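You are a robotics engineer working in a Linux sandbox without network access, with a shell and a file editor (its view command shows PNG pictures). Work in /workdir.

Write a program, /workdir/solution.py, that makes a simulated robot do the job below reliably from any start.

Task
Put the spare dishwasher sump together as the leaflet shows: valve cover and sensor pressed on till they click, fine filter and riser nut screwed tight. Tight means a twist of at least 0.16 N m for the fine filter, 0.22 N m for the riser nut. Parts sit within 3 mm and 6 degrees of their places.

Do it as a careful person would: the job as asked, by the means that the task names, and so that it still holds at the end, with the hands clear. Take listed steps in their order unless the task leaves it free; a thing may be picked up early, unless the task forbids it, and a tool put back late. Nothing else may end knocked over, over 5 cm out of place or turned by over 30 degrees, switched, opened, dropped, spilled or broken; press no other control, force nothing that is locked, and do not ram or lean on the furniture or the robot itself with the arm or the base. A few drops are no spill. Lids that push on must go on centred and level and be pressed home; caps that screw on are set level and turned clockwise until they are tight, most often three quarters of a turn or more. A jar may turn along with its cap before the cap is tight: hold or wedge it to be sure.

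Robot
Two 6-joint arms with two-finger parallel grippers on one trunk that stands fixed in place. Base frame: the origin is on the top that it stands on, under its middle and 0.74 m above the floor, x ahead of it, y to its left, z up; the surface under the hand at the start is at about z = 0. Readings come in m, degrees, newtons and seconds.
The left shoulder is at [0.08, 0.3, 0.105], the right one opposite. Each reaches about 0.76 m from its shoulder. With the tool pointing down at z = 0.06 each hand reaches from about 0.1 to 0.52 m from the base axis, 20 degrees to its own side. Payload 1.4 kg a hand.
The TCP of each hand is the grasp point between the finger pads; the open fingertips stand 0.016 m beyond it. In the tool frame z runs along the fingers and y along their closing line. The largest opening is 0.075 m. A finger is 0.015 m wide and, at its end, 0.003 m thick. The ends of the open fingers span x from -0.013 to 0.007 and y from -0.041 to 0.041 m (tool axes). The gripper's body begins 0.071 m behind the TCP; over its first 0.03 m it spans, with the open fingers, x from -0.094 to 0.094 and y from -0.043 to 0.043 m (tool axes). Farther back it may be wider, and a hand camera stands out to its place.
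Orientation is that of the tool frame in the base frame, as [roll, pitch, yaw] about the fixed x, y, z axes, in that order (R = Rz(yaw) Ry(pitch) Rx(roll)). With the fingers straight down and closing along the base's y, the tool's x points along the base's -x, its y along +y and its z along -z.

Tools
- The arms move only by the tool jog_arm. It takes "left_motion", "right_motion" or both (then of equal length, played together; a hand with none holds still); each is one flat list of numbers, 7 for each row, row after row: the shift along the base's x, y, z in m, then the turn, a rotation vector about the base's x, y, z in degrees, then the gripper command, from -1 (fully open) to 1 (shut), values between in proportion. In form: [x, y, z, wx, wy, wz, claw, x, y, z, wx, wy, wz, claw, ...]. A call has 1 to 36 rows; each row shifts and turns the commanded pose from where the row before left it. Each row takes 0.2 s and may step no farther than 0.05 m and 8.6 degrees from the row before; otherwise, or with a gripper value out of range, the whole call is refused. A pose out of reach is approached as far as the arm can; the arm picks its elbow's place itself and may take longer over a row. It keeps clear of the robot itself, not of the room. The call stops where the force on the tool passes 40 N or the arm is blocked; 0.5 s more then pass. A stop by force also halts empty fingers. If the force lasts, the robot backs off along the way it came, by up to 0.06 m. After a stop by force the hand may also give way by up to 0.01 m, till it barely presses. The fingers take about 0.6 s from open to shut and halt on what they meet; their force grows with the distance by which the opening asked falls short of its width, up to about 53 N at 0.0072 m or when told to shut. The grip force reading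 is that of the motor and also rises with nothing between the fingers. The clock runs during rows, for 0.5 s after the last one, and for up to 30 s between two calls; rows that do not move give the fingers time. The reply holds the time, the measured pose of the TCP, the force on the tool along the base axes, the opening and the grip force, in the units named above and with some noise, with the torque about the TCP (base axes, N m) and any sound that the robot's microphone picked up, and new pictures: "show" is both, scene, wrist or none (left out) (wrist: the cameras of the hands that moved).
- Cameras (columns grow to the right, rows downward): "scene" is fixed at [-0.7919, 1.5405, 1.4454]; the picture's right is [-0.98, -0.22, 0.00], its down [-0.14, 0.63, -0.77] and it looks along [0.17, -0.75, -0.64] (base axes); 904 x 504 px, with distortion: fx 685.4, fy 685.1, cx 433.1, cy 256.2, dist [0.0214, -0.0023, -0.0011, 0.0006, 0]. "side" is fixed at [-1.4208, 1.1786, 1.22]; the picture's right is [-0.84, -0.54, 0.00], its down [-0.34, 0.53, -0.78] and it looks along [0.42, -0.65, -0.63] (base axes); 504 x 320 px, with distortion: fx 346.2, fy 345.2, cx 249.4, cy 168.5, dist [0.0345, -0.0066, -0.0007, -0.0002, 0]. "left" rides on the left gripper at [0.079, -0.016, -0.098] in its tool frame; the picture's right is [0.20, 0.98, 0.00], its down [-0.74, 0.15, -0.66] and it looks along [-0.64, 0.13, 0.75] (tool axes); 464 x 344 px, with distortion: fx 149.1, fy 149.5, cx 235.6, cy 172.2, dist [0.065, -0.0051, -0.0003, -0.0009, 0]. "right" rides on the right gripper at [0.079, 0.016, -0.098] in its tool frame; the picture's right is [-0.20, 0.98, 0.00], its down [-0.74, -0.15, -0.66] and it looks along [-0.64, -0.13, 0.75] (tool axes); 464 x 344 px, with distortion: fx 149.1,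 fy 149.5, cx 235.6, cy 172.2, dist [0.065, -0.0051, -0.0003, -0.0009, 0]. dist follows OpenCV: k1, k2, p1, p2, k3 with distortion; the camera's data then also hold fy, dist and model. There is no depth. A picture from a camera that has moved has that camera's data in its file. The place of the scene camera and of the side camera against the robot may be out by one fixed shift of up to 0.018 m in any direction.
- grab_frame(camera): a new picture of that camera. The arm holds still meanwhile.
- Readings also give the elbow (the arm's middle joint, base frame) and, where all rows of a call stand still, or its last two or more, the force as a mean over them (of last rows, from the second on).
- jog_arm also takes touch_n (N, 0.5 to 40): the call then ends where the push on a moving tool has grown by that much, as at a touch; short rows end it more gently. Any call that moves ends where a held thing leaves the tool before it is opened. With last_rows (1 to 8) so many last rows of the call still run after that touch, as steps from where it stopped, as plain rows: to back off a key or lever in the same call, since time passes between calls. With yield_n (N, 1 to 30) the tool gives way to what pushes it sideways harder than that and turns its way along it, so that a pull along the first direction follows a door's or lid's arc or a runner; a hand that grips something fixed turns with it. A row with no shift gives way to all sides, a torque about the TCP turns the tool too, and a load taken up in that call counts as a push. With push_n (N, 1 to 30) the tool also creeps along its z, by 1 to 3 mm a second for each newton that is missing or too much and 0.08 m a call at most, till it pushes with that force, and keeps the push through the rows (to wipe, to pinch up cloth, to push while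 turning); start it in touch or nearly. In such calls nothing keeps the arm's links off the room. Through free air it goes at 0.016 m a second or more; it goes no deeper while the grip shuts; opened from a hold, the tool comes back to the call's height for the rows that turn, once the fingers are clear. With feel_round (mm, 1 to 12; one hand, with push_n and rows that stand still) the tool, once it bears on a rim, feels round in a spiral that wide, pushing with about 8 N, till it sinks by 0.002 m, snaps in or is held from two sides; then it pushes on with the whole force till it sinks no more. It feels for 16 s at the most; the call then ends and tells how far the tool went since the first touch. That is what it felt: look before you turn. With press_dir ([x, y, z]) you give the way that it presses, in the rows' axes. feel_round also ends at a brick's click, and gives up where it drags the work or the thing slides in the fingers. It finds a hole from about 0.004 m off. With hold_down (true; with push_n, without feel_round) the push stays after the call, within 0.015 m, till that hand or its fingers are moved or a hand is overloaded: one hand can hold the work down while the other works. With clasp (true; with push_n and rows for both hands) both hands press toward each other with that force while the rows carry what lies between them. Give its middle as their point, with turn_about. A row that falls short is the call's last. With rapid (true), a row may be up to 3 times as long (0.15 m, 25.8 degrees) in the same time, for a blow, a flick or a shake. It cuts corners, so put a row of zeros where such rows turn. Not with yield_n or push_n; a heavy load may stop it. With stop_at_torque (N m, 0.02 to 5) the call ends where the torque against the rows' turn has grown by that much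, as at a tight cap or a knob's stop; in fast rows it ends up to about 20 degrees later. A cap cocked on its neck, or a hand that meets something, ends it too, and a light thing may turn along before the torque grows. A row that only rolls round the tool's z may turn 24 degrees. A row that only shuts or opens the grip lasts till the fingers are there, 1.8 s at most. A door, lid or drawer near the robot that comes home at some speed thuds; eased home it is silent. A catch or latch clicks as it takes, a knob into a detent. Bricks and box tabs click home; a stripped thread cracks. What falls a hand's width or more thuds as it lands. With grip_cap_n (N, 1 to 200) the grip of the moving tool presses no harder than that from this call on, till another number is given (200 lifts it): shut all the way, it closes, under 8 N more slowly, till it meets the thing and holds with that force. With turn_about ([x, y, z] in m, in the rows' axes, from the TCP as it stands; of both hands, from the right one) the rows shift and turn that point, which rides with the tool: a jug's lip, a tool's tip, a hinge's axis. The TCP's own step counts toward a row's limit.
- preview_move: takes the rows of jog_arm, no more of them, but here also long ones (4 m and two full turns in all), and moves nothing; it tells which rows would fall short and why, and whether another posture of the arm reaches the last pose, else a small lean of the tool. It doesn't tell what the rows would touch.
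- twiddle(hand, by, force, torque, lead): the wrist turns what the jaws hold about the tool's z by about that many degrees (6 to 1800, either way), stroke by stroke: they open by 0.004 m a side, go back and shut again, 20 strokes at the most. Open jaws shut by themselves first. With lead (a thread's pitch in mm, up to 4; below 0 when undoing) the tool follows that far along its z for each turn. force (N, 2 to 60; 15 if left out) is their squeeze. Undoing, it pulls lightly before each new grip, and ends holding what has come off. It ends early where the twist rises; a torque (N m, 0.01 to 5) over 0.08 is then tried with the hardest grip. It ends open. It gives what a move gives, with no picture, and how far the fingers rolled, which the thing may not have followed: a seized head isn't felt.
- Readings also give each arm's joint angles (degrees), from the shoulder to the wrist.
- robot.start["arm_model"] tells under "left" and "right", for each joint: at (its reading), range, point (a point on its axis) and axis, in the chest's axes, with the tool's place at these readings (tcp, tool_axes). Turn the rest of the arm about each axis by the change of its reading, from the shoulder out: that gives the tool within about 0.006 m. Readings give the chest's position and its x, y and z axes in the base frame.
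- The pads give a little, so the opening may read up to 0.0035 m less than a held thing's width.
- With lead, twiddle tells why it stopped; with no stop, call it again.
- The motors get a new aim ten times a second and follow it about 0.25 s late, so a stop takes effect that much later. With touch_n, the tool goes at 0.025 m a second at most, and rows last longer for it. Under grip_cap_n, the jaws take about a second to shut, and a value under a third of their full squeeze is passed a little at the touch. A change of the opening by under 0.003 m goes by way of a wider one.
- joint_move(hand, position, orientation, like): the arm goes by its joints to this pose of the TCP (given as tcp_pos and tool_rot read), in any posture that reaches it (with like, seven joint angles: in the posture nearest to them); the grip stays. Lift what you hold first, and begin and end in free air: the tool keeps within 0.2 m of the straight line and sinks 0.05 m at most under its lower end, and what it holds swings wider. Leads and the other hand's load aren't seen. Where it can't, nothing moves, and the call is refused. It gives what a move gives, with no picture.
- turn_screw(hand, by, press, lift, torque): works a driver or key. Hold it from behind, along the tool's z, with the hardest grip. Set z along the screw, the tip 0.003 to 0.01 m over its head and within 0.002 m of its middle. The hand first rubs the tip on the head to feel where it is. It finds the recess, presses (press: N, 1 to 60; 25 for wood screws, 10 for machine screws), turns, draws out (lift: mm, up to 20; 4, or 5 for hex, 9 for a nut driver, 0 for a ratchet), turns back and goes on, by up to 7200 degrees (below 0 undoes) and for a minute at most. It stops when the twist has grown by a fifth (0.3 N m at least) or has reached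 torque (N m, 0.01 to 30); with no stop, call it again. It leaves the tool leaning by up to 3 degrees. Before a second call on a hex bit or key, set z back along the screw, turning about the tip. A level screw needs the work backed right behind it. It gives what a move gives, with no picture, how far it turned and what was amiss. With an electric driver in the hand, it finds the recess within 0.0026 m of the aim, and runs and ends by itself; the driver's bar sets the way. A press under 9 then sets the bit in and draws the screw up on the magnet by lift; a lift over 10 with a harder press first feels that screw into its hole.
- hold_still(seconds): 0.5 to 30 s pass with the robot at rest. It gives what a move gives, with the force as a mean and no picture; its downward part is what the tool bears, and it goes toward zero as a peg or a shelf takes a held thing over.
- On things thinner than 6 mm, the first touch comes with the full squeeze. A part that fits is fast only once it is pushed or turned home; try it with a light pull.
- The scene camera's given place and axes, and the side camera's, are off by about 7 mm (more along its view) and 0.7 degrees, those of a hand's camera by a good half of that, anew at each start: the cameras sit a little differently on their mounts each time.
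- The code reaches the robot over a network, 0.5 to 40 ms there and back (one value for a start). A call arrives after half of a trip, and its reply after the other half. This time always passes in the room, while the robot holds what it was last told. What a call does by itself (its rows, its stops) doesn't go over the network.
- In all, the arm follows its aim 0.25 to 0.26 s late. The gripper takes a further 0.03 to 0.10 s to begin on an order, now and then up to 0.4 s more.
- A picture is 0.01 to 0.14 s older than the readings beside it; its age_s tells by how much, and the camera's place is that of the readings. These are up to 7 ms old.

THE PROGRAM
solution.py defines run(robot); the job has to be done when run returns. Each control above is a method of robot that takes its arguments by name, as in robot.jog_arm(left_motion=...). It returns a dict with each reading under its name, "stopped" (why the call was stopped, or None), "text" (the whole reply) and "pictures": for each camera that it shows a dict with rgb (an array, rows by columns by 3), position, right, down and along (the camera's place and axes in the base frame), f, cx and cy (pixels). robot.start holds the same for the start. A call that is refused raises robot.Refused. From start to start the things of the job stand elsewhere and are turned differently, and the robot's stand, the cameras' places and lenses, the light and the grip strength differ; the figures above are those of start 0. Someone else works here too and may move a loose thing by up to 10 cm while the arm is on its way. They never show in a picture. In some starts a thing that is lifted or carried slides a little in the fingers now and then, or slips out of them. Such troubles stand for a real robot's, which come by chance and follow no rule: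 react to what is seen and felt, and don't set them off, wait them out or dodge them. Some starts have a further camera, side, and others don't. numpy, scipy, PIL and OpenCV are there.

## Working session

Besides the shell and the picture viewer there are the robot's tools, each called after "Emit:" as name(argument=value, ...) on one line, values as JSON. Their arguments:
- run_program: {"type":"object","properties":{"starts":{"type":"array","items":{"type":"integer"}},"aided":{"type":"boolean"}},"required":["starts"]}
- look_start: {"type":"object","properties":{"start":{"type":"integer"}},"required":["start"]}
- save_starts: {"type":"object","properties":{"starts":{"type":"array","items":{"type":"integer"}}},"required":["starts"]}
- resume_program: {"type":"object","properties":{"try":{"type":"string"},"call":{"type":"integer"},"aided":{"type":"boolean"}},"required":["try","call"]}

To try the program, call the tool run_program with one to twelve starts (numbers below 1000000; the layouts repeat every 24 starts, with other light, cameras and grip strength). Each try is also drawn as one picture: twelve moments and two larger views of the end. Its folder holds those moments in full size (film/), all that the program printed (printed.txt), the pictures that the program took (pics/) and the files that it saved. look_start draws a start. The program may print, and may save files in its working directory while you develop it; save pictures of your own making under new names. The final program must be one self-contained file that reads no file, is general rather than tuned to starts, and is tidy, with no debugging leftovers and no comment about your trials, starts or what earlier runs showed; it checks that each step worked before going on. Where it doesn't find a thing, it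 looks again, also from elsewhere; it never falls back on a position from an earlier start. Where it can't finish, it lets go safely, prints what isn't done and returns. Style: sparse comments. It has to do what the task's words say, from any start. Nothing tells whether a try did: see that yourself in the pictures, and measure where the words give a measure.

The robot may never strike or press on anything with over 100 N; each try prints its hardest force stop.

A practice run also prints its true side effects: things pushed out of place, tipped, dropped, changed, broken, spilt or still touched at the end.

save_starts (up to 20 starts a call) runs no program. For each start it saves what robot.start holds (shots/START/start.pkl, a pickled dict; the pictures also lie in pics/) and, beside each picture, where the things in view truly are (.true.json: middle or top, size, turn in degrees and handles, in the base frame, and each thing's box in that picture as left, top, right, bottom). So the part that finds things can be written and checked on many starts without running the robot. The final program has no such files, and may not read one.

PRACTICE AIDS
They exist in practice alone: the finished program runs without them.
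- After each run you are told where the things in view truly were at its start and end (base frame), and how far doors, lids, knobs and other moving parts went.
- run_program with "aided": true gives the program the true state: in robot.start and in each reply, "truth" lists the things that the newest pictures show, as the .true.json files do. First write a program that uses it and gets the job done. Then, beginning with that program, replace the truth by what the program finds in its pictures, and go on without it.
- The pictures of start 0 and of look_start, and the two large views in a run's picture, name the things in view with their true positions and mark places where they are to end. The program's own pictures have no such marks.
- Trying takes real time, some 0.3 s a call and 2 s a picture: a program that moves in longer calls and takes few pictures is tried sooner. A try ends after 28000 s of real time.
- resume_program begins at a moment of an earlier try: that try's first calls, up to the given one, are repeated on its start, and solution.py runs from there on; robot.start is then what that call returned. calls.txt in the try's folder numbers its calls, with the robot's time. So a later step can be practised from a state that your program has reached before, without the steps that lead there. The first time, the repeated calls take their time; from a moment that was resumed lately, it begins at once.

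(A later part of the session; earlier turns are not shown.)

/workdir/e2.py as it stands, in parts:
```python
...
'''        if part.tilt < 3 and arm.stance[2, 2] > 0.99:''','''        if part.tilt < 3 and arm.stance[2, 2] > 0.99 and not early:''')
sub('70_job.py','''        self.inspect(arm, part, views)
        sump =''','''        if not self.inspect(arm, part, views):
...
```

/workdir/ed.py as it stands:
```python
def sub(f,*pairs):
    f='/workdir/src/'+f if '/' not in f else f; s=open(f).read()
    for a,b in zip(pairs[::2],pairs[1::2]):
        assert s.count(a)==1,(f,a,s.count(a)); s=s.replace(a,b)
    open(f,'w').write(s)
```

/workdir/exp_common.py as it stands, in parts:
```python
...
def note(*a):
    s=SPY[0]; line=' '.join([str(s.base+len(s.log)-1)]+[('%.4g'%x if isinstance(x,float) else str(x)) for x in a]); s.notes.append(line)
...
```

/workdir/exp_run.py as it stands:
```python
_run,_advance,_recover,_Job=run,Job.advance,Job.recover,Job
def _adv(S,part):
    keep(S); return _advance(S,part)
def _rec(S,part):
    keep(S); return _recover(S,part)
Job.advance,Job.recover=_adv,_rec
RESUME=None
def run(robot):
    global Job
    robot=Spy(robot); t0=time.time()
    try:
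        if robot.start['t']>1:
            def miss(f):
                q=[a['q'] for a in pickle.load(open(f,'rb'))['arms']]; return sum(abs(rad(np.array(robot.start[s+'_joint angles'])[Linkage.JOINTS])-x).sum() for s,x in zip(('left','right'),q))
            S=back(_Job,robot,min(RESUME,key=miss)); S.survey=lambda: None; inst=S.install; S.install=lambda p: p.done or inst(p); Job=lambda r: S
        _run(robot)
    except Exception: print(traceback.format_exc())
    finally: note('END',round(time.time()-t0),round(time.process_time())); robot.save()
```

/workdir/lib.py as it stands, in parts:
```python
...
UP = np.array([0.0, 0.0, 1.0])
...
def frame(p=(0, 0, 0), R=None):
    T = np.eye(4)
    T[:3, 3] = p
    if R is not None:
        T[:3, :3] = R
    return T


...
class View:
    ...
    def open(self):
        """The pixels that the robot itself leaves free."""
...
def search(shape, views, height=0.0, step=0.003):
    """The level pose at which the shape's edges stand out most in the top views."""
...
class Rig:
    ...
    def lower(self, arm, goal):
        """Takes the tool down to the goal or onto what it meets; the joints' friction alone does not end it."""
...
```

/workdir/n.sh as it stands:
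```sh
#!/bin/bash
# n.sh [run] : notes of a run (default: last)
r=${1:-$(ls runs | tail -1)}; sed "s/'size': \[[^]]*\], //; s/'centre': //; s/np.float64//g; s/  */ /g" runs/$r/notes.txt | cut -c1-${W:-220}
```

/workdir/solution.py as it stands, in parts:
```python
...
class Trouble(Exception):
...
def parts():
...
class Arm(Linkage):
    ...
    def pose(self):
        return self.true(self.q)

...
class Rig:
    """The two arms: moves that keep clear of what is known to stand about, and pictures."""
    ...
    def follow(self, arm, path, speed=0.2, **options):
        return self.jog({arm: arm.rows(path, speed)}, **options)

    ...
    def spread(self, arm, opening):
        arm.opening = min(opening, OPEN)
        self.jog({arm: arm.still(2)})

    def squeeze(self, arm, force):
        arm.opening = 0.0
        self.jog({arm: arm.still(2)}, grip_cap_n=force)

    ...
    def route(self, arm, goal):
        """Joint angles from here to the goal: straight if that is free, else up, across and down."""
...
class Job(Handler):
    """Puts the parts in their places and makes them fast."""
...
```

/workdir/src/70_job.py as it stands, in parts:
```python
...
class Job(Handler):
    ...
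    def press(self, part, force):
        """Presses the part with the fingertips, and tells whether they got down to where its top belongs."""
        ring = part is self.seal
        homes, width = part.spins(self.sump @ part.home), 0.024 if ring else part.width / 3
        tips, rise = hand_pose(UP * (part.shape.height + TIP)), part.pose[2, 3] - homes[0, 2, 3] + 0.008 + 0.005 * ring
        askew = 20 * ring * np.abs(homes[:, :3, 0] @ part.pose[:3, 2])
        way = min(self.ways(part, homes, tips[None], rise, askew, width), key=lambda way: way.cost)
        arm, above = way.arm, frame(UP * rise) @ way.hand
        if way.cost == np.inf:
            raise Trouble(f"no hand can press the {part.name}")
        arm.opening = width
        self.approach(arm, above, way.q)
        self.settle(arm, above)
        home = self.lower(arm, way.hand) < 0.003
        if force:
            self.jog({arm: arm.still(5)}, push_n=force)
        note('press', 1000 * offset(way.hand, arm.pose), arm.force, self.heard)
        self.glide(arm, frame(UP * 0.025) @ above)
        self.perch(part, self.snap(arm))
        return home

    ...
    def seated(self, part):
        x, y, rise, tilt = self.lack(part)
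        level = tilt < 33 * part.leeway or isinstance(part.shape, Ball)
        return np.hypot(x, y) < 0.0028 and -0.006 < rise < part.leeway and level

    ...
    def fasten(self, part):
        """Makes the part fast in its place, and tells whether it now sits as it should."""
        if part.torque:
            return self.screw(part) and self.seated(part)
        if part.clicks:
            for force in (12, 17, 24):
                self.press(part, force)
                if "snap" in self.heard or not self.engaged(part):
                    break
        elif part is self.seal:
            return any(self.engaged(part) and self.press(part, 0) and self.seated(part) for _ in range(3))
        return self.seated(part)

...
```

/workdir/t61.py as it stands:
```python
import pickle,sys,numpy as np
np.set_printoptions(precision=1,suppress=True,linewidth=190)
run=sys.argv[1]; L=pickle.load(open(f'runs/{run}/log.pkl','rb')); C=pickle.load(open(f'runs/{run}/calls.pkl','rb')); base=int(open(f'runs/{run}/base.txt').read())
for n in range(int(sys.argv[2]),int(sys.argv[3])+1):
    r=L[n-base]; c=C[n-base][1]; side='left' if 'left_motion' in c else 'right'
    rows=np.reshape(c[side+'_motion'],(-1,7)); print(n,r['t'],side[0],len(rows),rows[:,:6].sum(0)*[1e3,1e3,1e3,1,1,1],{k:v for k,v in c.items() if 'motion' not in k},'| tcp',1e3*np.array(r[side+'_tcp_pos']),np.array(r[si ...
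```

```bash
cd /workdir && python3 t61.py 033_start110 80 85; python3 t61.py 033_start110 89 93; for d in runs/02[789]_* runs/03*_*; do python3 - $d <<'E'
import sys,re
d=sys.argv[1]; last=None; out=[]
for l in open(d+'/notes.txt'):
    if ' press ' in l: last=re.findall(r'\[(.*?)\]',l)
    if 'place riser seal' in l:
        m=re.search(r"'centre': \[(.*?)\].*'tilt': (\d+)",l); est=re.search(r'\[(.*?)\]',l).group(1).split()
        out.append((f"P{last[0].split()[2]}/F{last[1].split()[2]}" if last else '')+f" e{est[2]} t{m.group(1).split(',')[2].strip()[3:]}/{m.group(2)}" if m else '?'); last=None
print(d[5:],' | '.join(out))
E
done
```

```text
80 181.0 l 1 [-1.5 -1.1  2.1  0.  -0.  -0.2] {} | tcp [317.8 108.3 109.3] [179.1   3.1  43.3] F [ 0.1 -0.1 -0.7] w 23.8/24.0 0.1  
81 181.7 l 1 [-0.3 -0.4  1.4  0.  -0.  -0. ] {} | tcp [316.2 107.8 109.4] [179.3   3.1  43.2] F [-0.2  0.   0. ] w 23.8/24.0 0.1  
82 182.5 l 1 [ 1.3  0.1  1.3 -0.1 -0.2  0.1] {} | tcp [318.3 107.2 113.4] [178.9   3.1  43.3] F [-0.2  0.5  0.2] w 23.8/24.0 0.0  
83 183.2 l 1 [-0.8  0.7 -2.7  0.2  0.1 -0. ] {} | tcp [317.4 107.5 110.4] [179.    3.1  43.2] F [-0.2 -0.1  0.7] w 23.8/24.0 0.1  
84 185.2 l 5 [  0.   -0.2 -32.8   0.1   0.    0.1] {'touch_n': 7} | tcp [317.7 106.3  80.9] [178.9   3.   43.1] F [-0.1  0.4 -0.2] w 23.8/24.0 0.0  
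85 187.2 l 7 [-0.2  2.1 54.8  0.1  0.2  0.2] {} | tcp [315.9 108.8 131.6] [179.4   3.1  43.2] F [0.2 0.8 0.1] w 23.8/24.0 0.1  
89 193.9 l 1 [-0.5 -0.4 -1.1 -0.2  0.   0. ] {} | tcp [318.8 106.3  93.6] [-176.9    0.4  148.3] F [0.9 0.3 0.5] w 23.8/24.0 0.1  
90 194.7 l 1 [-0.2  0.7  1.   0.1 -0.2  0. ] {} | tcp [318.9 107.6  93.3] [-176.9    0.4  148.5] F [ 0.9 -0.8  0.5] w 23.8/24.0 0.0  
91 195.4 l 1 [-0.3 -0.6  1.3  0.1 -0.2 -0.2] {} | tcp [318.5 108.   93.8] [-176.9    0.2  148.5] F [-0.1  0.1  0.4] w 23.8/24.0 0.0  
92 196.6 l 2 [  0.1  -1.2 -14.9  -0.1  -0.3  -0.2] {'touch_n': 7} | tcp [319.2 106.6  82.2] [-177.1    1.   148.1] F [ 2.9 -1.9 -0.2] w 23.8/24.0 0.0  
93 198.3 l 6 [-0.7  0.8 37.4  0.2  0.5  0.2] {} | tcp [317.8 108.4 115.1] [-177.1    0.2  148.2] F [-0.4  0.5  0. ] w 23.8/24.0 0.0  
027_start50  e0.1 t61/134
027_start52  e21.5 t79/18 | P2.5/F-0.1 e3.3 t57/0
027_start54 
027_start55  e24.9 t79/16 | P2.2/F0.8 e2.2 t57/0
027_start57  e24.4 t8/24 | P0.3/F-1. e2.4 t57/0
027_start62  e22.4 t79/19 | P20.2/F-2.6 e19.9 t78/14 | P0.8/F0.4 e2.2 t57/0
028_start52  e23.9 t8/21 | P19.4/F0. e19.4 t78/14 | P1./F1.1 e2.2 t57/0
028_start54  e22. t78/15 | P0.3/F0.8 e6.9 t57/0
028_start58  e25.2 t8/27 | P19.5/F0.4 e23.1 t8/28 | P20.2/F0.4 e22.6 t79/21 | P1.9/F0.8 e3.4 t57/0
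028_start65  e22.4 t79/19 | P2.7/F0.2 e2.3 t57/0
028_start68  e1.9 t57/0 | P1.4/F0.6 e4.9 t57/0
028_start74  e4.4 t57/0 | P1.6/F2.6 e3.3 t57/0
029_start72  e3.5 t57/0 | P0./F0.1 e2. t57/0
029_start73  e24.3 t8/19 | P21.5/F0.1 e20. t79/16 | P0.5/F0. e2.1 t57/0
029_start75  e25. t8/29 | P19.1/F-0.3 e20.8 t78/18 | P2.1/F0.7 e4.7 t57/0
029_start77  e23.9 t8/21 | P1.5/F0. e2.4 t57/0
029_start80  e23.3 t8/20 | P2.2/F-0.1 e5. t57/0
029_start83  e25. t8/22 | P0.5/F0.2 e4.3 t57/0
029_start84  e22.8 t79/21 | P19./F-0.7 e19.6 t78/15 | P0.7/F0.1 e2.2 t57/0
029_start85  e22.9 t8/19 | P1.2/F-0.7 e4.9 t57/0
030_start87  e23.7 t79/16 | P0.6/F0.3 e2.1 t57/0
030_start88  e23.9 t8/28 | P21.4/F0. e20.5 t79/19 | P-0.2/F1.8 e5.2 t57/0
030_start90  e24.5 t79/17 | P2.1/F0.4 e3. t57/0
030_start91  e22.6 t78/15 | P1.5/F1.3 e4. t57/0
030_start93  e23.1 t79/20 | P2.8/F0.7 e1.8 t57/0
030_start94  e23.5 t8/19 | P2.7/F1.5 e4.1 t57/0
030_start95  e23.8 t78/16 | P1.9/F-0.6 e3.1 t57/0
030_start98  e24. t8/22 | P19.5/F-0.1 e19.9 t77/13 | P2.8/F0. e6.3 t57/0
031_start90 
032_start100  e25.9 t8/19 | P-0.6/F1.1 e2.7 t57/0
032_start102  e23.9 t8/20 | P1.8/F0.9 e4.9 t57/0
032_start103  e25. t8/27 | P21.3/F0.1 e21.5 t77/13 | P4.5/F1. e2.3 t57/0 | P1.2/F0.7 e2.1 t57/0
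032_start105  e23.9 t79/18 | P0.9/F0.7 e3.9 t57/0
032_start106  e25. t8/21 | P4.4/F0.6 e5.6 t57/0 | P3.1/F0.5 e5.9 t57/0 | P0.7/F0.8 e2.2 t57/0
032_start109  e25. t8/29 | P19.5/F0. e22.5 t79/19 | P4.9/F0.3 e3.2 t57/0 | P2.8/F1.1 e4.2 t57/0
032_start120  e24.6 t8/25 | P19.7/F0. e20.2 t78/13 | P2.6/F0.4 e2.3 t57/0
032_start97  e23.1 t79/17 | P1.7/F-0.2 e2.7 t57/0
033_start101  e2.9 t57/0 | P0.5/F1.4 e4.9 t57/0
033_start110  e23.8 t8/24 | P22.9/F0.9 e20. t79/17 | P3.3/F-0.2 e2.7 t57/0 | P3.3/F-0.2 e3.5 t57/0 |  e4.8 t57/0 | P0.6/F1. e3.8 t57/0
033_start111  e24.1 t79/19 | P1.6/F1. e2.6 t57/0
033_start113  e24. t8/21 | P0.8/F0.4 e6.4 t57/0
033_start116  e23.3 t79/20 | P2.2/F0.2 e4.9 t57/0
033_start122  e23.2 t79/19 | P1.3/F1.1 e3.6 t57/0
033_start124  e24.2 t8/19 | P21.3/F0.2 e20.6 t79/19 | P2.8/F0.7 e2.2 t57/0
033_start144  e24.5 t8/20 | P1.7/F0.4 e3.4 t57/0
```

```bash
cd /workdir && python3 - <<'E'
from ed import sub
sub('70_job.py','''        home = self.lower(arm, way.hand) < 0.003
''','''        home = self.lower(arm, frame(-UP * 0.002 * ring) @ way.hand) < 0.0052
''','self.seated(part) for _ in range(3))','self.seated(part) for _ in range(4))')
E
W=200 ./n.sh 033_start116 | grep -v " spot \| peck \| more " | awk '$1>=90 && $1<=260' | cut -c1-170
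```

```text
91 inhand 0.77 [-1.1 0.1 0.1 -0.2 -2.1 -0.1] 0.0143 (array([ 3.4, 2. , -0.7]), 8)
91 sump 0.92 [-0.8 0.2 1.4 2.1 -0.4 -2.1]
93 in [ 0.9 1.4 7.8 2.1 -1.5 3.7] [ 0.1 -0.6 0. ]
96 sump 0.94 [-0.2 2. 1.7 0.8 -0.4 -0.9]
96 place valve ball 0.89 [-0.1 0.4 0.4 -1.2 -0.4 0. ] {[0.276, 0.149, 0.048], 'tilt': 32} 0.62
96 KEEP
96 KEEP
98 hover water sensor 0.62 [ 0.5 -1.4 -0. 0. -0.1 0. ]
101 down [-0.9 -1.3 -0.3 2.4 2.7 -3.1]
104 grip 0.0175 34.2 [-0.3 -0.5 -0.8 -1.9 -0.6 1.4]
106 inhand 0.55 [-4. -0.6 4.8 14.3 25.9 3.8] 0.0175 (array([5.7, 2.9, 5.4]), 90)
108 inhand 0.43 [ -1.5 -0.1 -0.4 6.5 -29.3 1.7] 0.0175 (array([ 5. , -0.8, -2.4]), 27)
111 setdown [ 0.8 0.1 3.2 1.2 4.5 -1.7] water sensor {[0.125, -0.001, 0.01], 'tilt': 28}
120 find water sensor (array([170. , 59.3, 8.5]), (93.87718793640052))
120 KEEP
122 hover water sensor 0.96 [ 1. 0.3 -0.1 -0.1 0.1 3.8]
124 down [-0.6 -0.5 0.5 0.3 3.7 -0.7]
127 grip 0.0147 31.1 [ 0.2 0.6 0.2 -3.2 -3.1 -0.3]
129 inhand 0.96 [ 0.4 -0.3 0. 1.6 3.8 2.9] 0.0147 (array([ 4.3, 3.8, -0.5]), 90)
131 inhand 0.96 [ 0. -0.1 -0.2 -3.7 7.8 -9.1] 0.0147 (array([ 4.5, 4. , -0.1]), 86)
134 setdown [-0.3 0. 0.3 4.4 -0. -2.8] water sensor {[0.144, 0.064, 0.008], 'tilt': 86}
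142 find water sensor (array([140.7, 59.7, 8.2]), (91.25458381100545))
142 KEEP
145 hover water sensor 0.93 [-2.9 0.7 -0. -0. -0. -6. ]
151 down [-1.2 -1.3 -2.8 -4.3 6.6 3.6]
156 grip 0.0147 31.3 [ 0.9 0. 0.4 3.8 -2.7 -3.2]
158 inhand 0.97 [-1.1 -0.3 0.1 5.9 7.6 3.2] 0.0147 (array([ 8.4, 2.6, -0.7]), 90)
160 inhand 0.5 [ 0.9 -0.2 0.5 7.2 4.1 4.6] 0.0147 (array([5.7, 5.1, 2. ]), 11)
162 setdown [-1. 0.1 -1.7 2.3 -1.9 -1.5] water sensor {[0.126, 0.025, 0.011], 'tilt': 12}
171 find water sensor (array([121.9, 20. , 9.5]), (5.110532438071468e-05))
171 KEEP
173 hover water sensor 0.82 [ 0.8 -0.5 -0. 0.1 0.1 0. ]
179 down [-0.1 1.9 -1.4 10.3 -0.5 -1.4]
184 grip 0.0147 35.1 [ 0.1 -0.1 -1.4 6.2 5.2 0.2]
186 inhand 0.93 [-0.3 -0.2 0.1 15.3 17.5 -0.1] 0.0147 (array([ 5.1, 4.1, -0.1]), 0)
188 inhand 0.89 [ -0. 0. 0.2 -10.7 6.6 0.3] 0.0147 (array([3.6, 3.7, 1.1]), 2)
188 sump 0.94 [ 0.2 0.6 0. 0.5 -0.5 2.4]
195 sump 0.92 [ 0.1 0.5 0.3 0.3 -0.1 0.8]
195 place water sensor 0.84 [ 0.8 0.5 0.4 -7.2 6.4 -0. ] {[0.28, 0.103, 0.052], 'tilt': 0} 0.97
195 KEEP
201 press [ -0.1 -0.7 -2.2 -12.1 -10.9 -1.5] [0.3 0.7 9. ] snap
203 sump 0.93 [0.1 0.1 0.6 0.3 0.1 0.6]
203 place water sensor 0.82 [ 0.2 0.6 -0.7 -4.7 2.1 -0. ] {[0.28, 0.103, 0.051], 'tilt': 0} 0.97
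203 KEEP
206 hover valve cover 0.98 [ 0. -1.1 0. -0.1 -0. -0. ]
209 down [ 1.3 -0.6 0.8 1.6 -0. -1. ]
214 grip 0.0283 34.5 [ 0.3 0. 0.2 -0.6 -1.2 -2.3]
216 inhand 0.94 [ 0.2 -0. -1.5 -10.6 30.2 -1.8] 0.0283 (array([ 4.5, 4.4, -0.9]), 1)
218 inhand 1 [ 0.4 0.1 -0.3 -14.2 6.5 -1.8] 0.0283 (array([ 4.4, 4.3, -0.8]), 1)
220 setdown [ 0.4 0.8 1.5 1.1 -1. 2. ] valve cover {[0.126, 0.025, 0.009], 'tilt': 3}
222 KEEP
225 hover valve cover 1 [ 1.3 0.1 0.1 0. -0. -0. ]
228 down [-0.7 1.2 -1.8 8.9 5.8 -1.6]
232 grip 0.0283 35.1 [-0.4 0.5 0.1 -0.7 0.6 -3.7]
234 inhand 1 [ 0.5 -0.2 -1. 4.3 -26.3 0.3] 0.0283 (array([ 5.4, 2.8, -1.1]), 1)
236 inhand 1 [ -0.1 -0.3 0.1 5.6 -19.3 -0.3] 0.0283 (array([ 4.4, 4.5, -1. ]), 1)
236 sump 0.95 [-0. -0.3 0.1 -0.7 0.6 -0.3]
246 sump 0.95 [-0.7 0.4 0.6 0.5 1.5 0.6]
246 place valve cover 0.92 [ 0.3 0.4 1. -2.3 -1. -0. ] {[0.276, 0.149, 0.053], 'tilt': 0} 0.96
246 KEEP
250 press [ 0.2 -1.4 -1.3 -9.3 -11.3 2.1] [-0.2 1.1 10.4] snap
252 sump 0.96 [ 0. 0.4 0.5 -0.1 1. -1. ]
252 place valve cover 0.87 [ 0.3 0.2 0.2 -0.7 -0.7 -0. ] {[0.276, 0.149, 0.051], 'tilt': 0} 0.95
252 KEEP
254 hover sieve plate 0.7 [0.3 0.3 0.4 0.3 0.3 5.5]
259 down [-1. -0.7 -2.7 0.6 7.9 -1.7]
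```

```bash
cd /workdir && cat build.py && cat > exp_drop.py <<'E'
_travel,_install=Rig.travel,Job.install
DROP={}
def _inst(S,part):
    if not DROP:
        k=int(abs(S.robot.start['left_tcp_pos'][0]*1e4+S.robot.start['right_tcp_pos'][1]*1e4))+int(S.robot.start['pictures']['left']['rgb'].sum())
        DROP['rng']=np.random.default_rng(k); DROP['which']=set(DROP['rng'].choice(8,3,replace=False,p=np.array([1,.5,1,1,1,1,1,1])/7.5).tolist())
    DROP['now']=S.parts.index(part) in DROP['which']; DROP['part']=part.name
    return _install(S,part)
def _trav(S,arm,goal):
    if arm.held is not None and DROP.get('now'):
        DROP['now']=False; path=S.route(arm,goal); n=max(2,int(len(path)*DROP['rng'].uniform(0.05,0.9)))
        S.follow(arm,path[:n],0.13); note('DROP',DROP['part'],1000*arm.pose[:3,3]); print('DROP',DROP['part'])
        S.spread(arm,arm.width+0.015); S.squeeze(arm,30)
        raise Trouble('it has slipped out of the fingers')
    return _travel(S,arm,goal)
Rig.travel,Job.install=_trav,_inst
E
python3 build.py exp_common.py exp_run.py exp_drop.py && python3 -m py_compile solution.py && sed -i "s#^RESUME=None#RESUME=[]#" solution.py
```

```text
"""python3 build.py [exp.py]: concatenates src/*.py (+ an experiment) into lib.py / solution.py"""
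import glob,sys
def text(): return '\n\n\n'.join(open(f).read().strip('\n') for f in sorted(glob.glob('/workdir/src/*.py')))+'\n'
def lib():
    open('/workdir/lib.py','w').write(text())
if __name__=='__main__':
    lib(); t=text()
    for f in sys.argv[1:]: t+='\n\n'+open(f).read()
    open('/workdir/solution.py','w').write(t)
```

Emit:
run_program(starts=[145,147,149,150,152,155,156,158], aided=true)

```text
start 145: the program ran to its end; ended at 711 s after 308 calls; force stops 0; side effects: none; picture: runs/034_start145/film.png
truly, at the start (base frame, m): spare sump unit middle [0.262, 0.201, 0.041], turned -87.0 degrees; riser seal middle [0.159, 0.431, 0.016], turned -87.0 degrees; sieve plate middle [0.266, 0.436, 0.026], turned -87.0 degrees; coarse strainer middle [0.095, 0.103, 0.025], turned -132.0 degrees; valve cover middle [0.074, -0.159, 0.008], turned -21.0 degrees; fine filter middle [0.403, -0.168, 0.034], turned -110.0 degrees; riser nut middle [0.216, -0.067, 0.013], turned -144.0 degrees; red tea towel middle [0.315, -0.288, 0.021], its own corners [[0.189, -0.292, 0.001], [0.281, -0.338, 0.001], [0.454, -0.237, 0.001], [0.345, -0.334, 0.023]], 19% lying open; sump leaflet middle [0.55, 0.191, 0.133], turned -90.0 degrees; beige parts tray middle [0.266, -0.044, 0.007], turned -90.0 degrees; blue parts tray middle [0.236, 0.435, 0.008], turned -87.0 degrees; green glass cloth middle [0.268, 0.682, 0.022], its own corners [[0.322, 0.734, 0.007], [0.283, 0.636, 0.001], [0.331, 0.653, 0.032], [0.203, 0.808, 0.001]], 25% lying open; drain pump motor middle [0.325, 0.191, -0.271], turned -90.0 degrees; spares tray middle [0.325, 0.351, -0.306], turned -90.0 degrees; beige narrow tray middle [0.275, -0.149, -0.305], turned -90.0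 degrees; spray disc middle [0.205, -0.149, -0.302], turned -90.0 degrees
truly, at the end (base frame, m): spare sump unit middle [0.262, 0.201, 0.041], turned -87.0 degrees; valve ball middle [0.178, -0.099, 0.012], turned -173.0 degrees; riser seal middle [0.238, 0.24, 0.018], turned -177.0 degrees; sieve plate middle [0.266, 0.436, 0.026], turned -88.0 degrees; coarse strainer middle [0.095, 0.103, 0.025], turned -132.0 degrees; valve cover middle [0.074, -0.159, 0.008], turned -21.0 degrees; fine filter middle [0.403, -0.168, 0.034], turned -110.0 degrees; riser nut middle [0.216, -0.067, 0.013], turned -144.0 degrees; red tea towel middle [0.315, -0.288, 0.021], its own corners [[0.189, -0.292, 0.001], [0.281, -0.338, 0.001], [0.454, -0.237, 0.001], [0.345, -0.334, 0.023]], 19% lying open; blue parts tray middle [0.236, 0.435, 0.008], turned -88.0 degrees; beige parts tray middle [0.266, -0.044, 0.007], turned -90.0 degrees; green glass cloth middle [0.268, 0.682, 0.022], its own corners [[0.322, 0.734, 0.007], [0.283, 0.636, 0.001], [0.331, 0.653, 0.032], [0.203, 0.808, 0.001]], 25% lying open; sump leaflet middle [0.55, 0.191, 0.133], turned -90.0 degrees
DROP riser seal
riser seal: it has slipped out of the fingers
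riser seal: the riser seal is nowhere to be seen
riser seal: the riser seal is nowhere to be seen
riser seal: the riser seal is nowhere to be seen
riser seal: the riser seal is nowhere to be seen
riser seal: the riser seal is nowhere to be seen
Stopped: the riser seal could not be fitted
Not done: riser seal, valve ball, water sensor, valve cover, sieve plate, riser nut, fine filter, coarse strainer

start 147: the program ran to its end; ended at 960 s after 532 calls; force stops 0; side effects: none; picture: runs/034_start147/film.png
truly, at the start (base frame, m): spare sump unit middle [0.3, 0.156, 0.041], turned -87.0 degrees; riser seal middle [0.223, 0.39, 0.016], turned -90.0 degrees; sieve plate middle [0.389, 0.45, 0.025], turned -70.0 degrees; coarse strainer middle [0.438, -0.086, 0.025], turned -138.0 degrees; valve cover middle [0.256, -0.154, 0.012], turned -170.0 degrees; water sensor middle [0.417, -0.246, 0.01], turned -166.0 degrees; fine filter middle [0.363, -0.027, 0.038], turned -90.0 degrees; riser nut middle [0.078, -0.121, 0.009], turned -123.0 degrees; red tea towel middle [0.35, -0.323, 0.021], its own corners [[0.225, -0.327, 0.001], [0.316, -0.373, 0.001], [0.49, -0.273, 0.001], [0.38, -0.37, 0.023]], 19% lying open; blue parts tray middle [0.301, 0.39, 0.008], turned -90.0 degrees; beige parts tray middle [0.301, -0.079, 0.007], turned -90.0 degrees; sump leaflet middle [0.586, 0.156, 0.133], turned -90.0 degrees; green glass cloth middle [0.303, 0.647, 0.022], its own corners [[0.358, 0.699, 0.007], [0.318, 0.6, 0.001], [0.367, 0.617, 0.032], [0.238, 0.773, 0.001]], 25% lying open; drain pump motor middle [0.361, 0.156, -0.271], turned -90.0 degrees; spares tray middle [0.361, 0.316, -0.306], turned -90.0 degrees; beige narrow tray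 middle [0.311, -0.184, -0.305], turned -90.0 degrees
truly, at the end (base frame, m): spare sump unit middle [0.3, 0.156, 0.041], turned -87.0 degrees; valve ball middle [0.254, 0.142, 0.048], turned -124.0 degrees; riser seal middle [0.304, 0.108, 0.057], turned 163.0 degrees; sieve plate middle [0.389, 0.451, 0.025], turned -70.0 degrees; coarse strainer middle [0.438, -0.086, 0.025], turned -138.0 degrees; valve cover middle [0.136, 0.06, 0.008], turned -136.0 degrees; water sensor middle [0.256, 0.095, 0.051], turned 69.0 degrees; fine filter middle [0.363, -0.027, 0.038], turned -90.0 degrees; riser nut middle [0.078, -0.121, 0.009], turned -123.0 degrees; blue parts tray middle [0.301, 0.391, 0.008], turned -90.0 degrees; red tea towel middle [0.35, -0.323, 0.021], its own corners [[0.225, -0.327, 0.001], [0.316, -0.373, 0.001], [0.49, -0.273, 0.001], [0.38, -0.37, 0.023]], 19% lying open; green glass cloth middle [0.303, 0.647, 0.022], its own corners [[0.358, 0.699, 0.007], [0.318, 0.6, 0.001], [0.367, 0.617, 0.032], [0.238, 0.773, 0.001]], 25% lying open; beige parts tray middle [0.301, -0.079, 0.007], turned -90.0 degrees
DROP water sensor
water sensor: it has slipped out of the fingers
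DROP valve cover
valve cover: it has slipped out of the fingers
valve cover: it does not go in
valve cover: it does not go in
valve cover: it does not go in
valve cover: it does not go in
valve cover: it does not go in
Stopped: the valve cover could not be fitted
Not done: valve cover, sieve plate, riser nut, fine filter, coarse strainer

start 149: the program ran to its end; ended at 1123 s after 507 calls; force stops 2, the hardest at 47 N; side effects: none; picture: runs/034_start149/film.png
truly, at the start (base frame, m): spare sump unit middle [0.313, 0.155, 0.041], turned -86.0 degrees; valve ball middle [0.442, -0.06, 0.008], turned -93.0 degrees; riser seal middle [0.204, 0.382, 0.016], turned -86.0 degrees; sieve plate middle [0.311, 0.39, 0.026], turned -86.0 degrees; coarse strainer middle [0.101, 0.038, 0.025], turned 145.0 degrees; valve cover middle [0.413, -0.229, 0.008], turned -144.0 degrees; water sensor middle [0.04, -0.132, 0.01], turned 134.0 degrees; fine filter middle [0.244, -0.111, 0.038], turned -56.0 degrees; riser nut middle [0.089, -0.079, 0.009], turned 117.0 degrees; red tea towel middle [0.35, -0.323, 0.021], its own corners [[0.225, -0.327, 0.001], [0.316, -0.373, 0.001], [0.49, -0.273, 0.001], [0.38, -0.37, 0.023]], 19% lying open; blue parts tray middle [0.281, 0.388, 0.008], turned -86.0 degrees; beige parts tray middle [0.305, -0.086, 0.007], turned -97.0 degrees; sump leaflet middle [0.599, 0.165, 0.133], turned -93.0 degrees; green glass cloth middle [0.303, 0.647, 0.022], its own corners [[0.358, 0.699, 0.007], [0.318, 0.6, 0.001], [0.367, 0.617, 0.032], [0.238, 0.773, 0.001]], 25% lying open
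truly, at the end (base frame, m): spare sump unit middle [0.313, 0.155, 0.041], turned -86.0 degrees; sieve plate middle [0.32, 0.336, 0.049], turned -85.0 degrees; coarse strainer middle [0.101, 0.038, 0.025], turned 145.0 degrees; valve cover middle [0.269, 0.14, 0.051], turned -112.0 degrees; fine filter middle [0.206, -0.164, 0.038], turned -37.0 degrees; riser nut middle [0.089, -0.079, 0.009], turned 117.0 degrees; blue parts tray middle [0.283, 0.387, 0.008], turned -85.0 degrees; red tea towel middle [0.35, -0.323, 0.021], its own corners [[0.225, -0.327, 0.001], [0.316, -0.373, 0.001], [0.49, -0.273, 0.001], [0.38, -0.37, 0.023]], 19% lying open; beige parts tray middle [0.29, -0.142, 0.007], turned -94.0 degrees; green glass cloth middle [0.303, 0.647, 0.022], its own corners [[0.358, 0.699, 0.007], [0.318, 0.6, 0.001], [0.367, 0.617, 0.032], [0.238, 0.773, 0.001]], 25% lying open; sump leaflet middle [0.599, 0.165, 0.133], turned -93.0 degrees
water sensor: an arm would have met the robot itself
water sensor: an arm would have met the robot itself
water sensor: an arm would have met the robot itself
DROP valve cover
valve cover: it has slipped out of the fingers
valve cover: the fingers missed it
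valve cover: the left arm met something on its way
DROP sieve plate
sieve plate: it has slipped out of the fingers
sieve plate: the sieve plate is nowhere to be seen
sieve plate: the sieve plate is nowhere to be seen
sieve plate: the sieve plate is nowhere to be seen
sieve plate: the sieve plate is nowhere to be seen
sieve plate: the sieve plate is nowhere to be seen
Stopped: the sieve plate could not be fitted
Not done: sieve plate, riser nut, fine filter, coarse strainer

start 150: the program ran to its end; ended at 910 s after 538 calls; force stops 0; side effects: none; picture: runs/034_start150/film.png
truly, at the start (base frame, m): spare sump unit middle [0.295, -0.202, 0.041], turned -87.0 degrees; valve ball middle [0.096, -0.554, 0.008], turned 93.0 degrees; riser seal middle [0.223, 0.037, 0.016], turned -90.0 degrees; sieve plate middle [0.169, 0.111, 0.021], turned 63.0 degrees; coarse strainer middle [0.313, -0.582, 0.025], turned 27.0 degrees; valve cover middle [0.389, -0.615, 0.008], turned -107.0 degrees; water sensor middle [0.332, -0.445, 0.014], turned -37.0 degrees; fine filter middle [0.363, -0.381, 0.038], turned -90.0 degrees; riser nut middle [0.142, -0.429, 0.009], turned 138.0 degrees; green glass cloth middle [0.303, 0.293, 0.022], its own corners [[0.358, 0.345, 0.007], [0.318, 0.247, 0.001], [0.367, 0.264, 0.032], [0.238, 0.419, 0.001]], 25% lying open; beige parts tray middle [0.301, -0.433, 0.007], turned -90.0 degrees; blue parts tray middle [0.301, 0.037, 0.008], turned -90.0 degrees; red tea towel middle [0.35, -0.677, 0.021], its own corners [[0.225, -0.681, 0.001], [0.316, -0.727, 0.001], [0.49, -0.626, 0.001], [0.38, -0.723, 0.023]], 19% lying open; spray disc middle [0.241, -0.538, -0.302], turned -90.0 degrees
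truly, at the end (base frame, m): spare sump unit middle [0.295, -0.202, 0.041], turned -87.0 degrees; riser seal middle [0.299, -0.25, 0.057], turned 101.0 degrees; sieve plate middle [0.278, -0.204, 0.072], turned -88.0 degrees; coarse strainer middle [0.275, -0.16, 0.077], turned -87.0 degrees; valve cover middle [0.25, -0.216, 0.051], turned -161.0 degrees; water sensor middle [0.25, -0.262, 0.051], turned 100.0 degrees; fine filter middle [0.275, -0.161, 0.048], turned -39.0 degrees; riser nut middle [0.299, -0.25, 0.073], turned -42.0 degrees; green glass cloth middle [0.303, 0.293, 0.022], its own corners [[0.358, 0.345, 0.007], [0.318, 0.247, 0.001], [0.367, 0.264, 0.032], [0.238, 0.419, 0.001]], 25% lying open; beige parts tray middle [0.301, -0.433, 0.007], turned -90.0 degrees; blue parts tray middle [0.301, 0.037, 0.008], turned -90.0 degrees; red tea towel middle [0.35, -0.677, 0.021], its own corners [[0.225, -0.681, 0.001], [0.316, -0.727, 0.001], [0.49, -0.626, 0.001], [0.38, -0.723, 0.023]], 19% lying open; sump leaflet middle [0.586, -0.198, 0.133], turned -90.0 degrees
DROP riser seal
riser seal: it has slipped out of the fingers
DROP valve ball
valve ball: it has slipped out of the fingers
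DROP water sensor
water sensor: it has slipped out of the fingers
riser nut: it does not go in
The sump is assembled.

start 152: the program ran to its end; ended at 973 s after 559 calls; force stops 0; side effects: none; picture: runs/034_start152/film.png
truly, at the start (base frame, m): spare sump unit middle [0.315, 0.158, 0.041], turned -88.0 degrees; riser seal middle [0.215, 0.39, 0.016], turned -88.0 degrees; sieve plate middle [0.323, 0.393, 0.026], turned -88.0 degrees; coarse strainer middle [0.435, -0.115, 0.025], turned -113.0 degrees; valve cover middle [0.142, 0.066, 0.008], turned 24.0 degrees; water sensor middle [0.339, -0.224, 0.01], turned -151.0 degrees; fine filter middle [0.327, -0.125, 0.038], turned 133.0 degrees; riser nut middle [0.15, -0.127, 0.009], turned -64.0 degrees; red tea towel middle [0.35, -0.323, 0.021], its own corners [[0.225, -0.327, 0.001], [0.316, -0.373, 0.001], [0.49, -0.273, 0.001], [0.38, -0.37, 0.023]], 19% lying open; blue parts tray middle [0.293, 0.392, 0.008], turned -88.0 degrees; beige parts tray middle [0.299, -0.085, 0.007], turned -91.0 degrees; sump leaflet middle [0.586, 0.156, 0.133], turned -90.0 degrees; green glass cloth middle [0.303, 0.647, 0.022], its own corners [[0.358, 0.699, 0.007], [0.318, 0.6, 0.001], [0.367, 0.617, 0.032], [0.238, 0.773, 0.001]], 25% lying open; drain pump motor middle [0.361, 0.156, -0.271], turned -90.0 degrees; spares tray middle [0.361, 0.316, -0.306], turned -90.0 degrees; beige narrow tray middle [0.311, -0.184, -0.305], turned -90.0 degrees
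truly, at the end (base frame, m): spare sump unit middle [0.315, 0.158, 0.041], turned -89.0 degrees; riser seal middle [0.318, 0.11, 0.057], turned 173.0 degrees; sieve plate middle [0.297, 0.157, 0.072], turned -89.0 degrees; coarse strainer middle [0.297, 0.201, 0.077], turned -88.0 degrees; valve cover middle [0.27, 0.145, 0.051], turned 107.0 degrees; fine filter middle [0.296, 0.2, 0.048], turned -110.0 degrees; riser nut middle [0.319, 0.11, 0.073], turned -18.0 degrees; blue parts tray middle [0.293, 0.393, 0.008], turned -88.0 degrees; red tea towel middle [0.35, -0.323, 0.021], its own corners [[0.225, -0.327, 0.001], [0.316, -0.373, 0.001], [0.49, -0.273, 0.001], [0.38, -0.37, 0.023]], 19% lying open; green glass cloth middle [0.303, 0.647, 0.022], its own corners [[0.358, 0.699, 0.007], [0.318, 0.6, 0.001], [0.367, 0.617, 0.032], [0.238, 0.773, 0.001]], 25% lying open; beige parts tray middle [0.298, -0.082, 0.007], turned -92.0 degrees; sump leaflet middle [0.586, 0.156, 0.133], turned -90.0 degrees
DROP valve ball
valve ball: it has slipped out of the fingers
valve ball: the fingers came down on something
DROP water sensor
water sensor: it has slipped out of the fingers
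DROP coarse strainer
coarse strainer: it has slipped out of the fingers
The sump is assembled.

start 155: the program ran to its end; ended at 1403 s after 698 calls; force stops 0; side effects: none; picture: runs/034_start155/film.png
truly, at the start (base frame, m): spare sump unit middle [0.352, 0.191, 0.041], turned -90.0 degrees; valve ball middle [0.219, -0.14, 0.008], turned -30.0 degrees; riser seal middle [0.259, 0.426, 0.016], turned -90.0 degrees; sieve plate middle [0.327, 0.513, 0.025], turned -110.0 degrees; coarse strainer middle [0.124, -0.097, 0.025], turned 142.0 degrees; valve cover middle [0.339, -0.179, 0.008], turned -78.0 degrees; water sensor middle [0.381, 0.0, 0.014], turned -165.0 degrees; fine filter middle [0.13, 0.118, 0.034], turned -135.0 degrees; riser nut middle [0.463, -0.198, 0.009], turned 119.0 degrees; red tea towel middle [0.386, -0.288, 0.021], its own corners [[0.26, -0.292, 0.001], [0.351, -0.338, 0.001], [0.525, -0.237, 0.001], [0.416, -0.334, 0.023]], 19% lying open; blue parts tray middle [0.337, 0.426, 0.008], turned -90.0 degrees; beige parts tray middle [0.337, -0.044, 0.007], turned -78.0 degrees; sump leaflet middle [0.626, 0.193, 0.133], turned -91.0 degrees; green glass cloth middle [0.339, 0.682, 0.022], its own corners [[0.393, 0.734, 0.007], [0.354, 0.636, 0.001], [0.402, 0.653, 0.032], [0.273, 0.808, 0.001]], 25% lying open
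truly, at the end (base frame, m): spare sump unit middle [0.351, 0.191, 0.041], turned -90.0 degrees; sieve plate middle [0.333, 0.19, 0.072], turned -90.0 degrees; coarse strainer middle [0.334, 0.234, 0.077], turned 89.0 degrees; valve cover middle [0.306, 0.179, 0.051], turned -119.0 degrees; fine filter middle [0.334, 0.233, 0.048], turned -136.0 degrees; riser nut middle [0.353, 0.143, 0.073], turned -111.0 degrees; blue parts tray middle [0.336, 0.426, 0.008], turned -90.0 degrees; red tea towel middle [0.386, -0.288, 0.021], its own corners [[0.26, -0.292, 0.001], [0.351, -0.338, 0.001], [0.525, -0.237, 0.001], [0.416, -0.334, 0.023]], 19% lying open; green glass cloth middle [0.339, 0.682, 0.022], its own corners [[0.393, 0.734, 0.007], [0.354, 0.636, 0.001], [0.402, 0.653, 0.032], [0.273, 0.808, 0.001]], 25% lying open; beige parts tray middle [0.337, -0.045, 0.007], turned -78.0 degrees
DROP water sensor
water sensor: it has slipped out of the fingers
water sensor: the fingers missed it
DROP riser nut
riser nut: it has slipped out of the fingers
DROP fine filter
fine filter: it has slipped out of the fingers
The sump is assembled.

start 156: the program ran to its end; ended at 665 s after 294 calls; force stops 0; side effects: none; picture: runs/034_start156/film.png
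truly, at the start (base frame, m): spare sump unit middle [0.352, 0.191, 0.041], turned -90.0 degrees; riser seal middle [0.255, 0.433, 0.016], turned -90.0 degrees; sieve plate middle [0.363, 0.522, 0.025], turned -53.0 degrees; coarse strainer middle [0.47, -0.116, 0.025], turned 103.0 degrees; valve cover middle [0.102, -0.108, 0.008], turned -38.0 degrees; water sensor middle [0.173, 0.11, 0.01], turned -79.0 degrees; fine filter middle [0.409, -0.045, 0.038], turned -36.0 degrees; riser nut middle [0.207, -0.067, 0.009], turned 146.0 degrees; red tea towel middle [0.386, -0.288, 0.021], its own corners [[0.26, -0.292, 0.001], [0.351, -0.338, 0.001], [0.525, -0.237, 0.001], [0.416, -0.334, 0.023]], 19% lying open; blue parts tray middle [0.333, 0.432, 0.008], turned -90.0 degrees; beige parts tray middle [0.337, -0.044, 0.007], turned -90.0 degrees; sump leaflet middle [0.621, 0.191, 0.133], turned -90.0 degrees; linen box middle [0.346, 0.191, -0.137], turned 0.0 degrees; green glass cloth middle [0.338, 0.686, 0.022], its own corners [[0.394, 0.733, 0.002], [0.353, 0.636, 0.001], [0.401, 0.651, 0.034], [0.276, 0.819, 0.001]], 26% lying open; drain pump motor middle [0.396, 0.191, -0.271], turned -90.0 degrees; spares tray middle [0.396, 0.351, -0.306], turned -90.0 degrees
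truly, at the end (base frame, m): spare sump unit middle [0.352, 0.191, 0.041], turned -90.0 degrees; riser seal middle [0.331, 0.233, 0.018], turned 72.0 degrees; sieve plate middle [0.363, 0.523, 0.025], turned -53.0 degrees; coarse strainer middle [0.47, -0.116, 0.025], turned 103.0 degrees; valve cover middle [0.102, -0.108, 0.008], turned -38.0 degrees; fine filter middle [0.409, -0.045, 0.038], turned -36.0 degrees; blue parts tray middle [0.333, 0.433, 0.008], turned -90.0 degrees; red tea towel middle [0.386, -0.288, 0.021], its own corners [[0.26, -0.292, 0.001], [0.351, -0.338, 0.001], [0.525, -0.237, 0.001], [0.416, -0.334, 0.023]], 19% lying open; green glass cloth middle [0.338, 0.686, 0.022], its own corners [[0.394, 0.733, 0.002], [0.353, 0.636, 0.001], [0.401, 0.651, 0.034], [0.276, 0.819, 0.001]], 26% lying open; beige parts tray middle [0.337, -0.044, 0.007], turned -90.0 degrees; linen box middle [0.346, 0.191, -0.137], turned 0.0 degrees
DROP riser seal
riser seal: it has slipped out of the fingers
riser seal: the riser seal is nowhere to be seen
riser seal: the riser seal is nowhere to be seen
riser seal: the riser seal is nowhere to be seen
riser seal: the riser seal is nowhere to be seen
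riser seal: the riser seal is nowhere to be seen
Stopped: the riser seal could not be fitted
Not done: riser seal, valve ball, water sensor, valve cover, sieve plate, riser nut, fine filter, coarse strainer

start 158: the program ran to its end; ended at 1033 s after 546 calls; force stops 0; side effects: none; picture: runs/034_start158/film.png
truly, at the start (base frame, m): spare sump unit middle [0.323, 0.159, 0.041], turned -95.0 degrees; valve ball middle [0.421, -0.111, 0.008], turned 7.0 degrees; riser seal middle [0.2, 0.375, 0.016], turned -78.0 degrees; sieve plate middle [0.363, 0.466, 0.025], turned -151.0 degrees; coarse strainer middle [0.109, 0.006, 0.025], turned -92.0 degrees; valve cover middle [0.436, -0.206, 0.008], turned 169.0 degrees; water sensor middle [0.442, -0.032, 0.008], turned 88.0 degrees; fine filter middle [0.165, -0.106, 0.034], turned -57.0 degrees; riser nut middle [0.305, -0.251, 0.009], turned -63.0 degrees; red tea towel middle [0.35, -0.323, 0.021], its own corners [[0.224, -0.327, 0.001], [0.316, -0.373, 0.001], [0.482, -0.266, 0.001], [0.378, -0.37, 0.025]], 19% lying open; blue parts tray middle [0.277, 0.392, 0.008], turned -78.0 degrees; beige parts tray middle [0.301, -0.079, 0.007], turned -90.0 degrees; sump leaflet middle [0.604, 0.172, 0.133], turned -93.0 degrees; linen box middle [0.311, 0.156, -0.137], turned 0.0 degrees; green glass cloth middle [0.303, 0.647, 0.022], its own corners [[0.358, 0.699, 0.007], [0.318, 0.6, 0.001], [0.367, 0.617, 0.032], [0.238, 0.773, 0.001]], 25% lying open; pump cover middle [0.346, 0.156, -0.231], turned -90.0 degrees
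truly, at the end (base frame, m): spare sump unit middle [0.323, 0.159, 0.041], turned -95.0 degrees; sieve plate middle [0.306, 0.16, 0.072], turned -95.0 degrees; coarse strainer middle [0.31, 0.202, 0.077], turned 86.0 degrees; fine filter middle [0.31, 0.202, 0.048], turned 163.0 degrees; riser nut middle [0.321, 0.111, 0.073], turned -168.0 degrees; blue parts tray middle [0.277, 0.392, 0.008], turned -78.0 degrees; red tea towel middle [0.35, -0.323, 0.021], its own corners [[0.224, -0.327, 0.001], [0.316, -0.373, 0.001], [0.482, -0.266, 0.001], [0.378, -0.37, 0.025]], 19% lying open; green glass cloth middle [0.303, 0.647, 0.022], its own corners [[0.358, 0.699, 0.007], [0.318, 0.6, 0.001], [0.367, 0.617, 0.032], [0.238, 0.773, 0.001]], 25% lying open; beige parts tray middle [0.301, -0.079, 0.007], turned -90.0 degrees; linen box middle [0.311, 0.156, -0.137], turned 0.0 degrees
DROP riser seal
riser seal: it has slipped out of the fingers
DROP valve cover
valve cover: it has slipped out of the fingers
DROP coarse strainer
coarse strainer: it has slipped out of the fingers
The sump is assembled.
```

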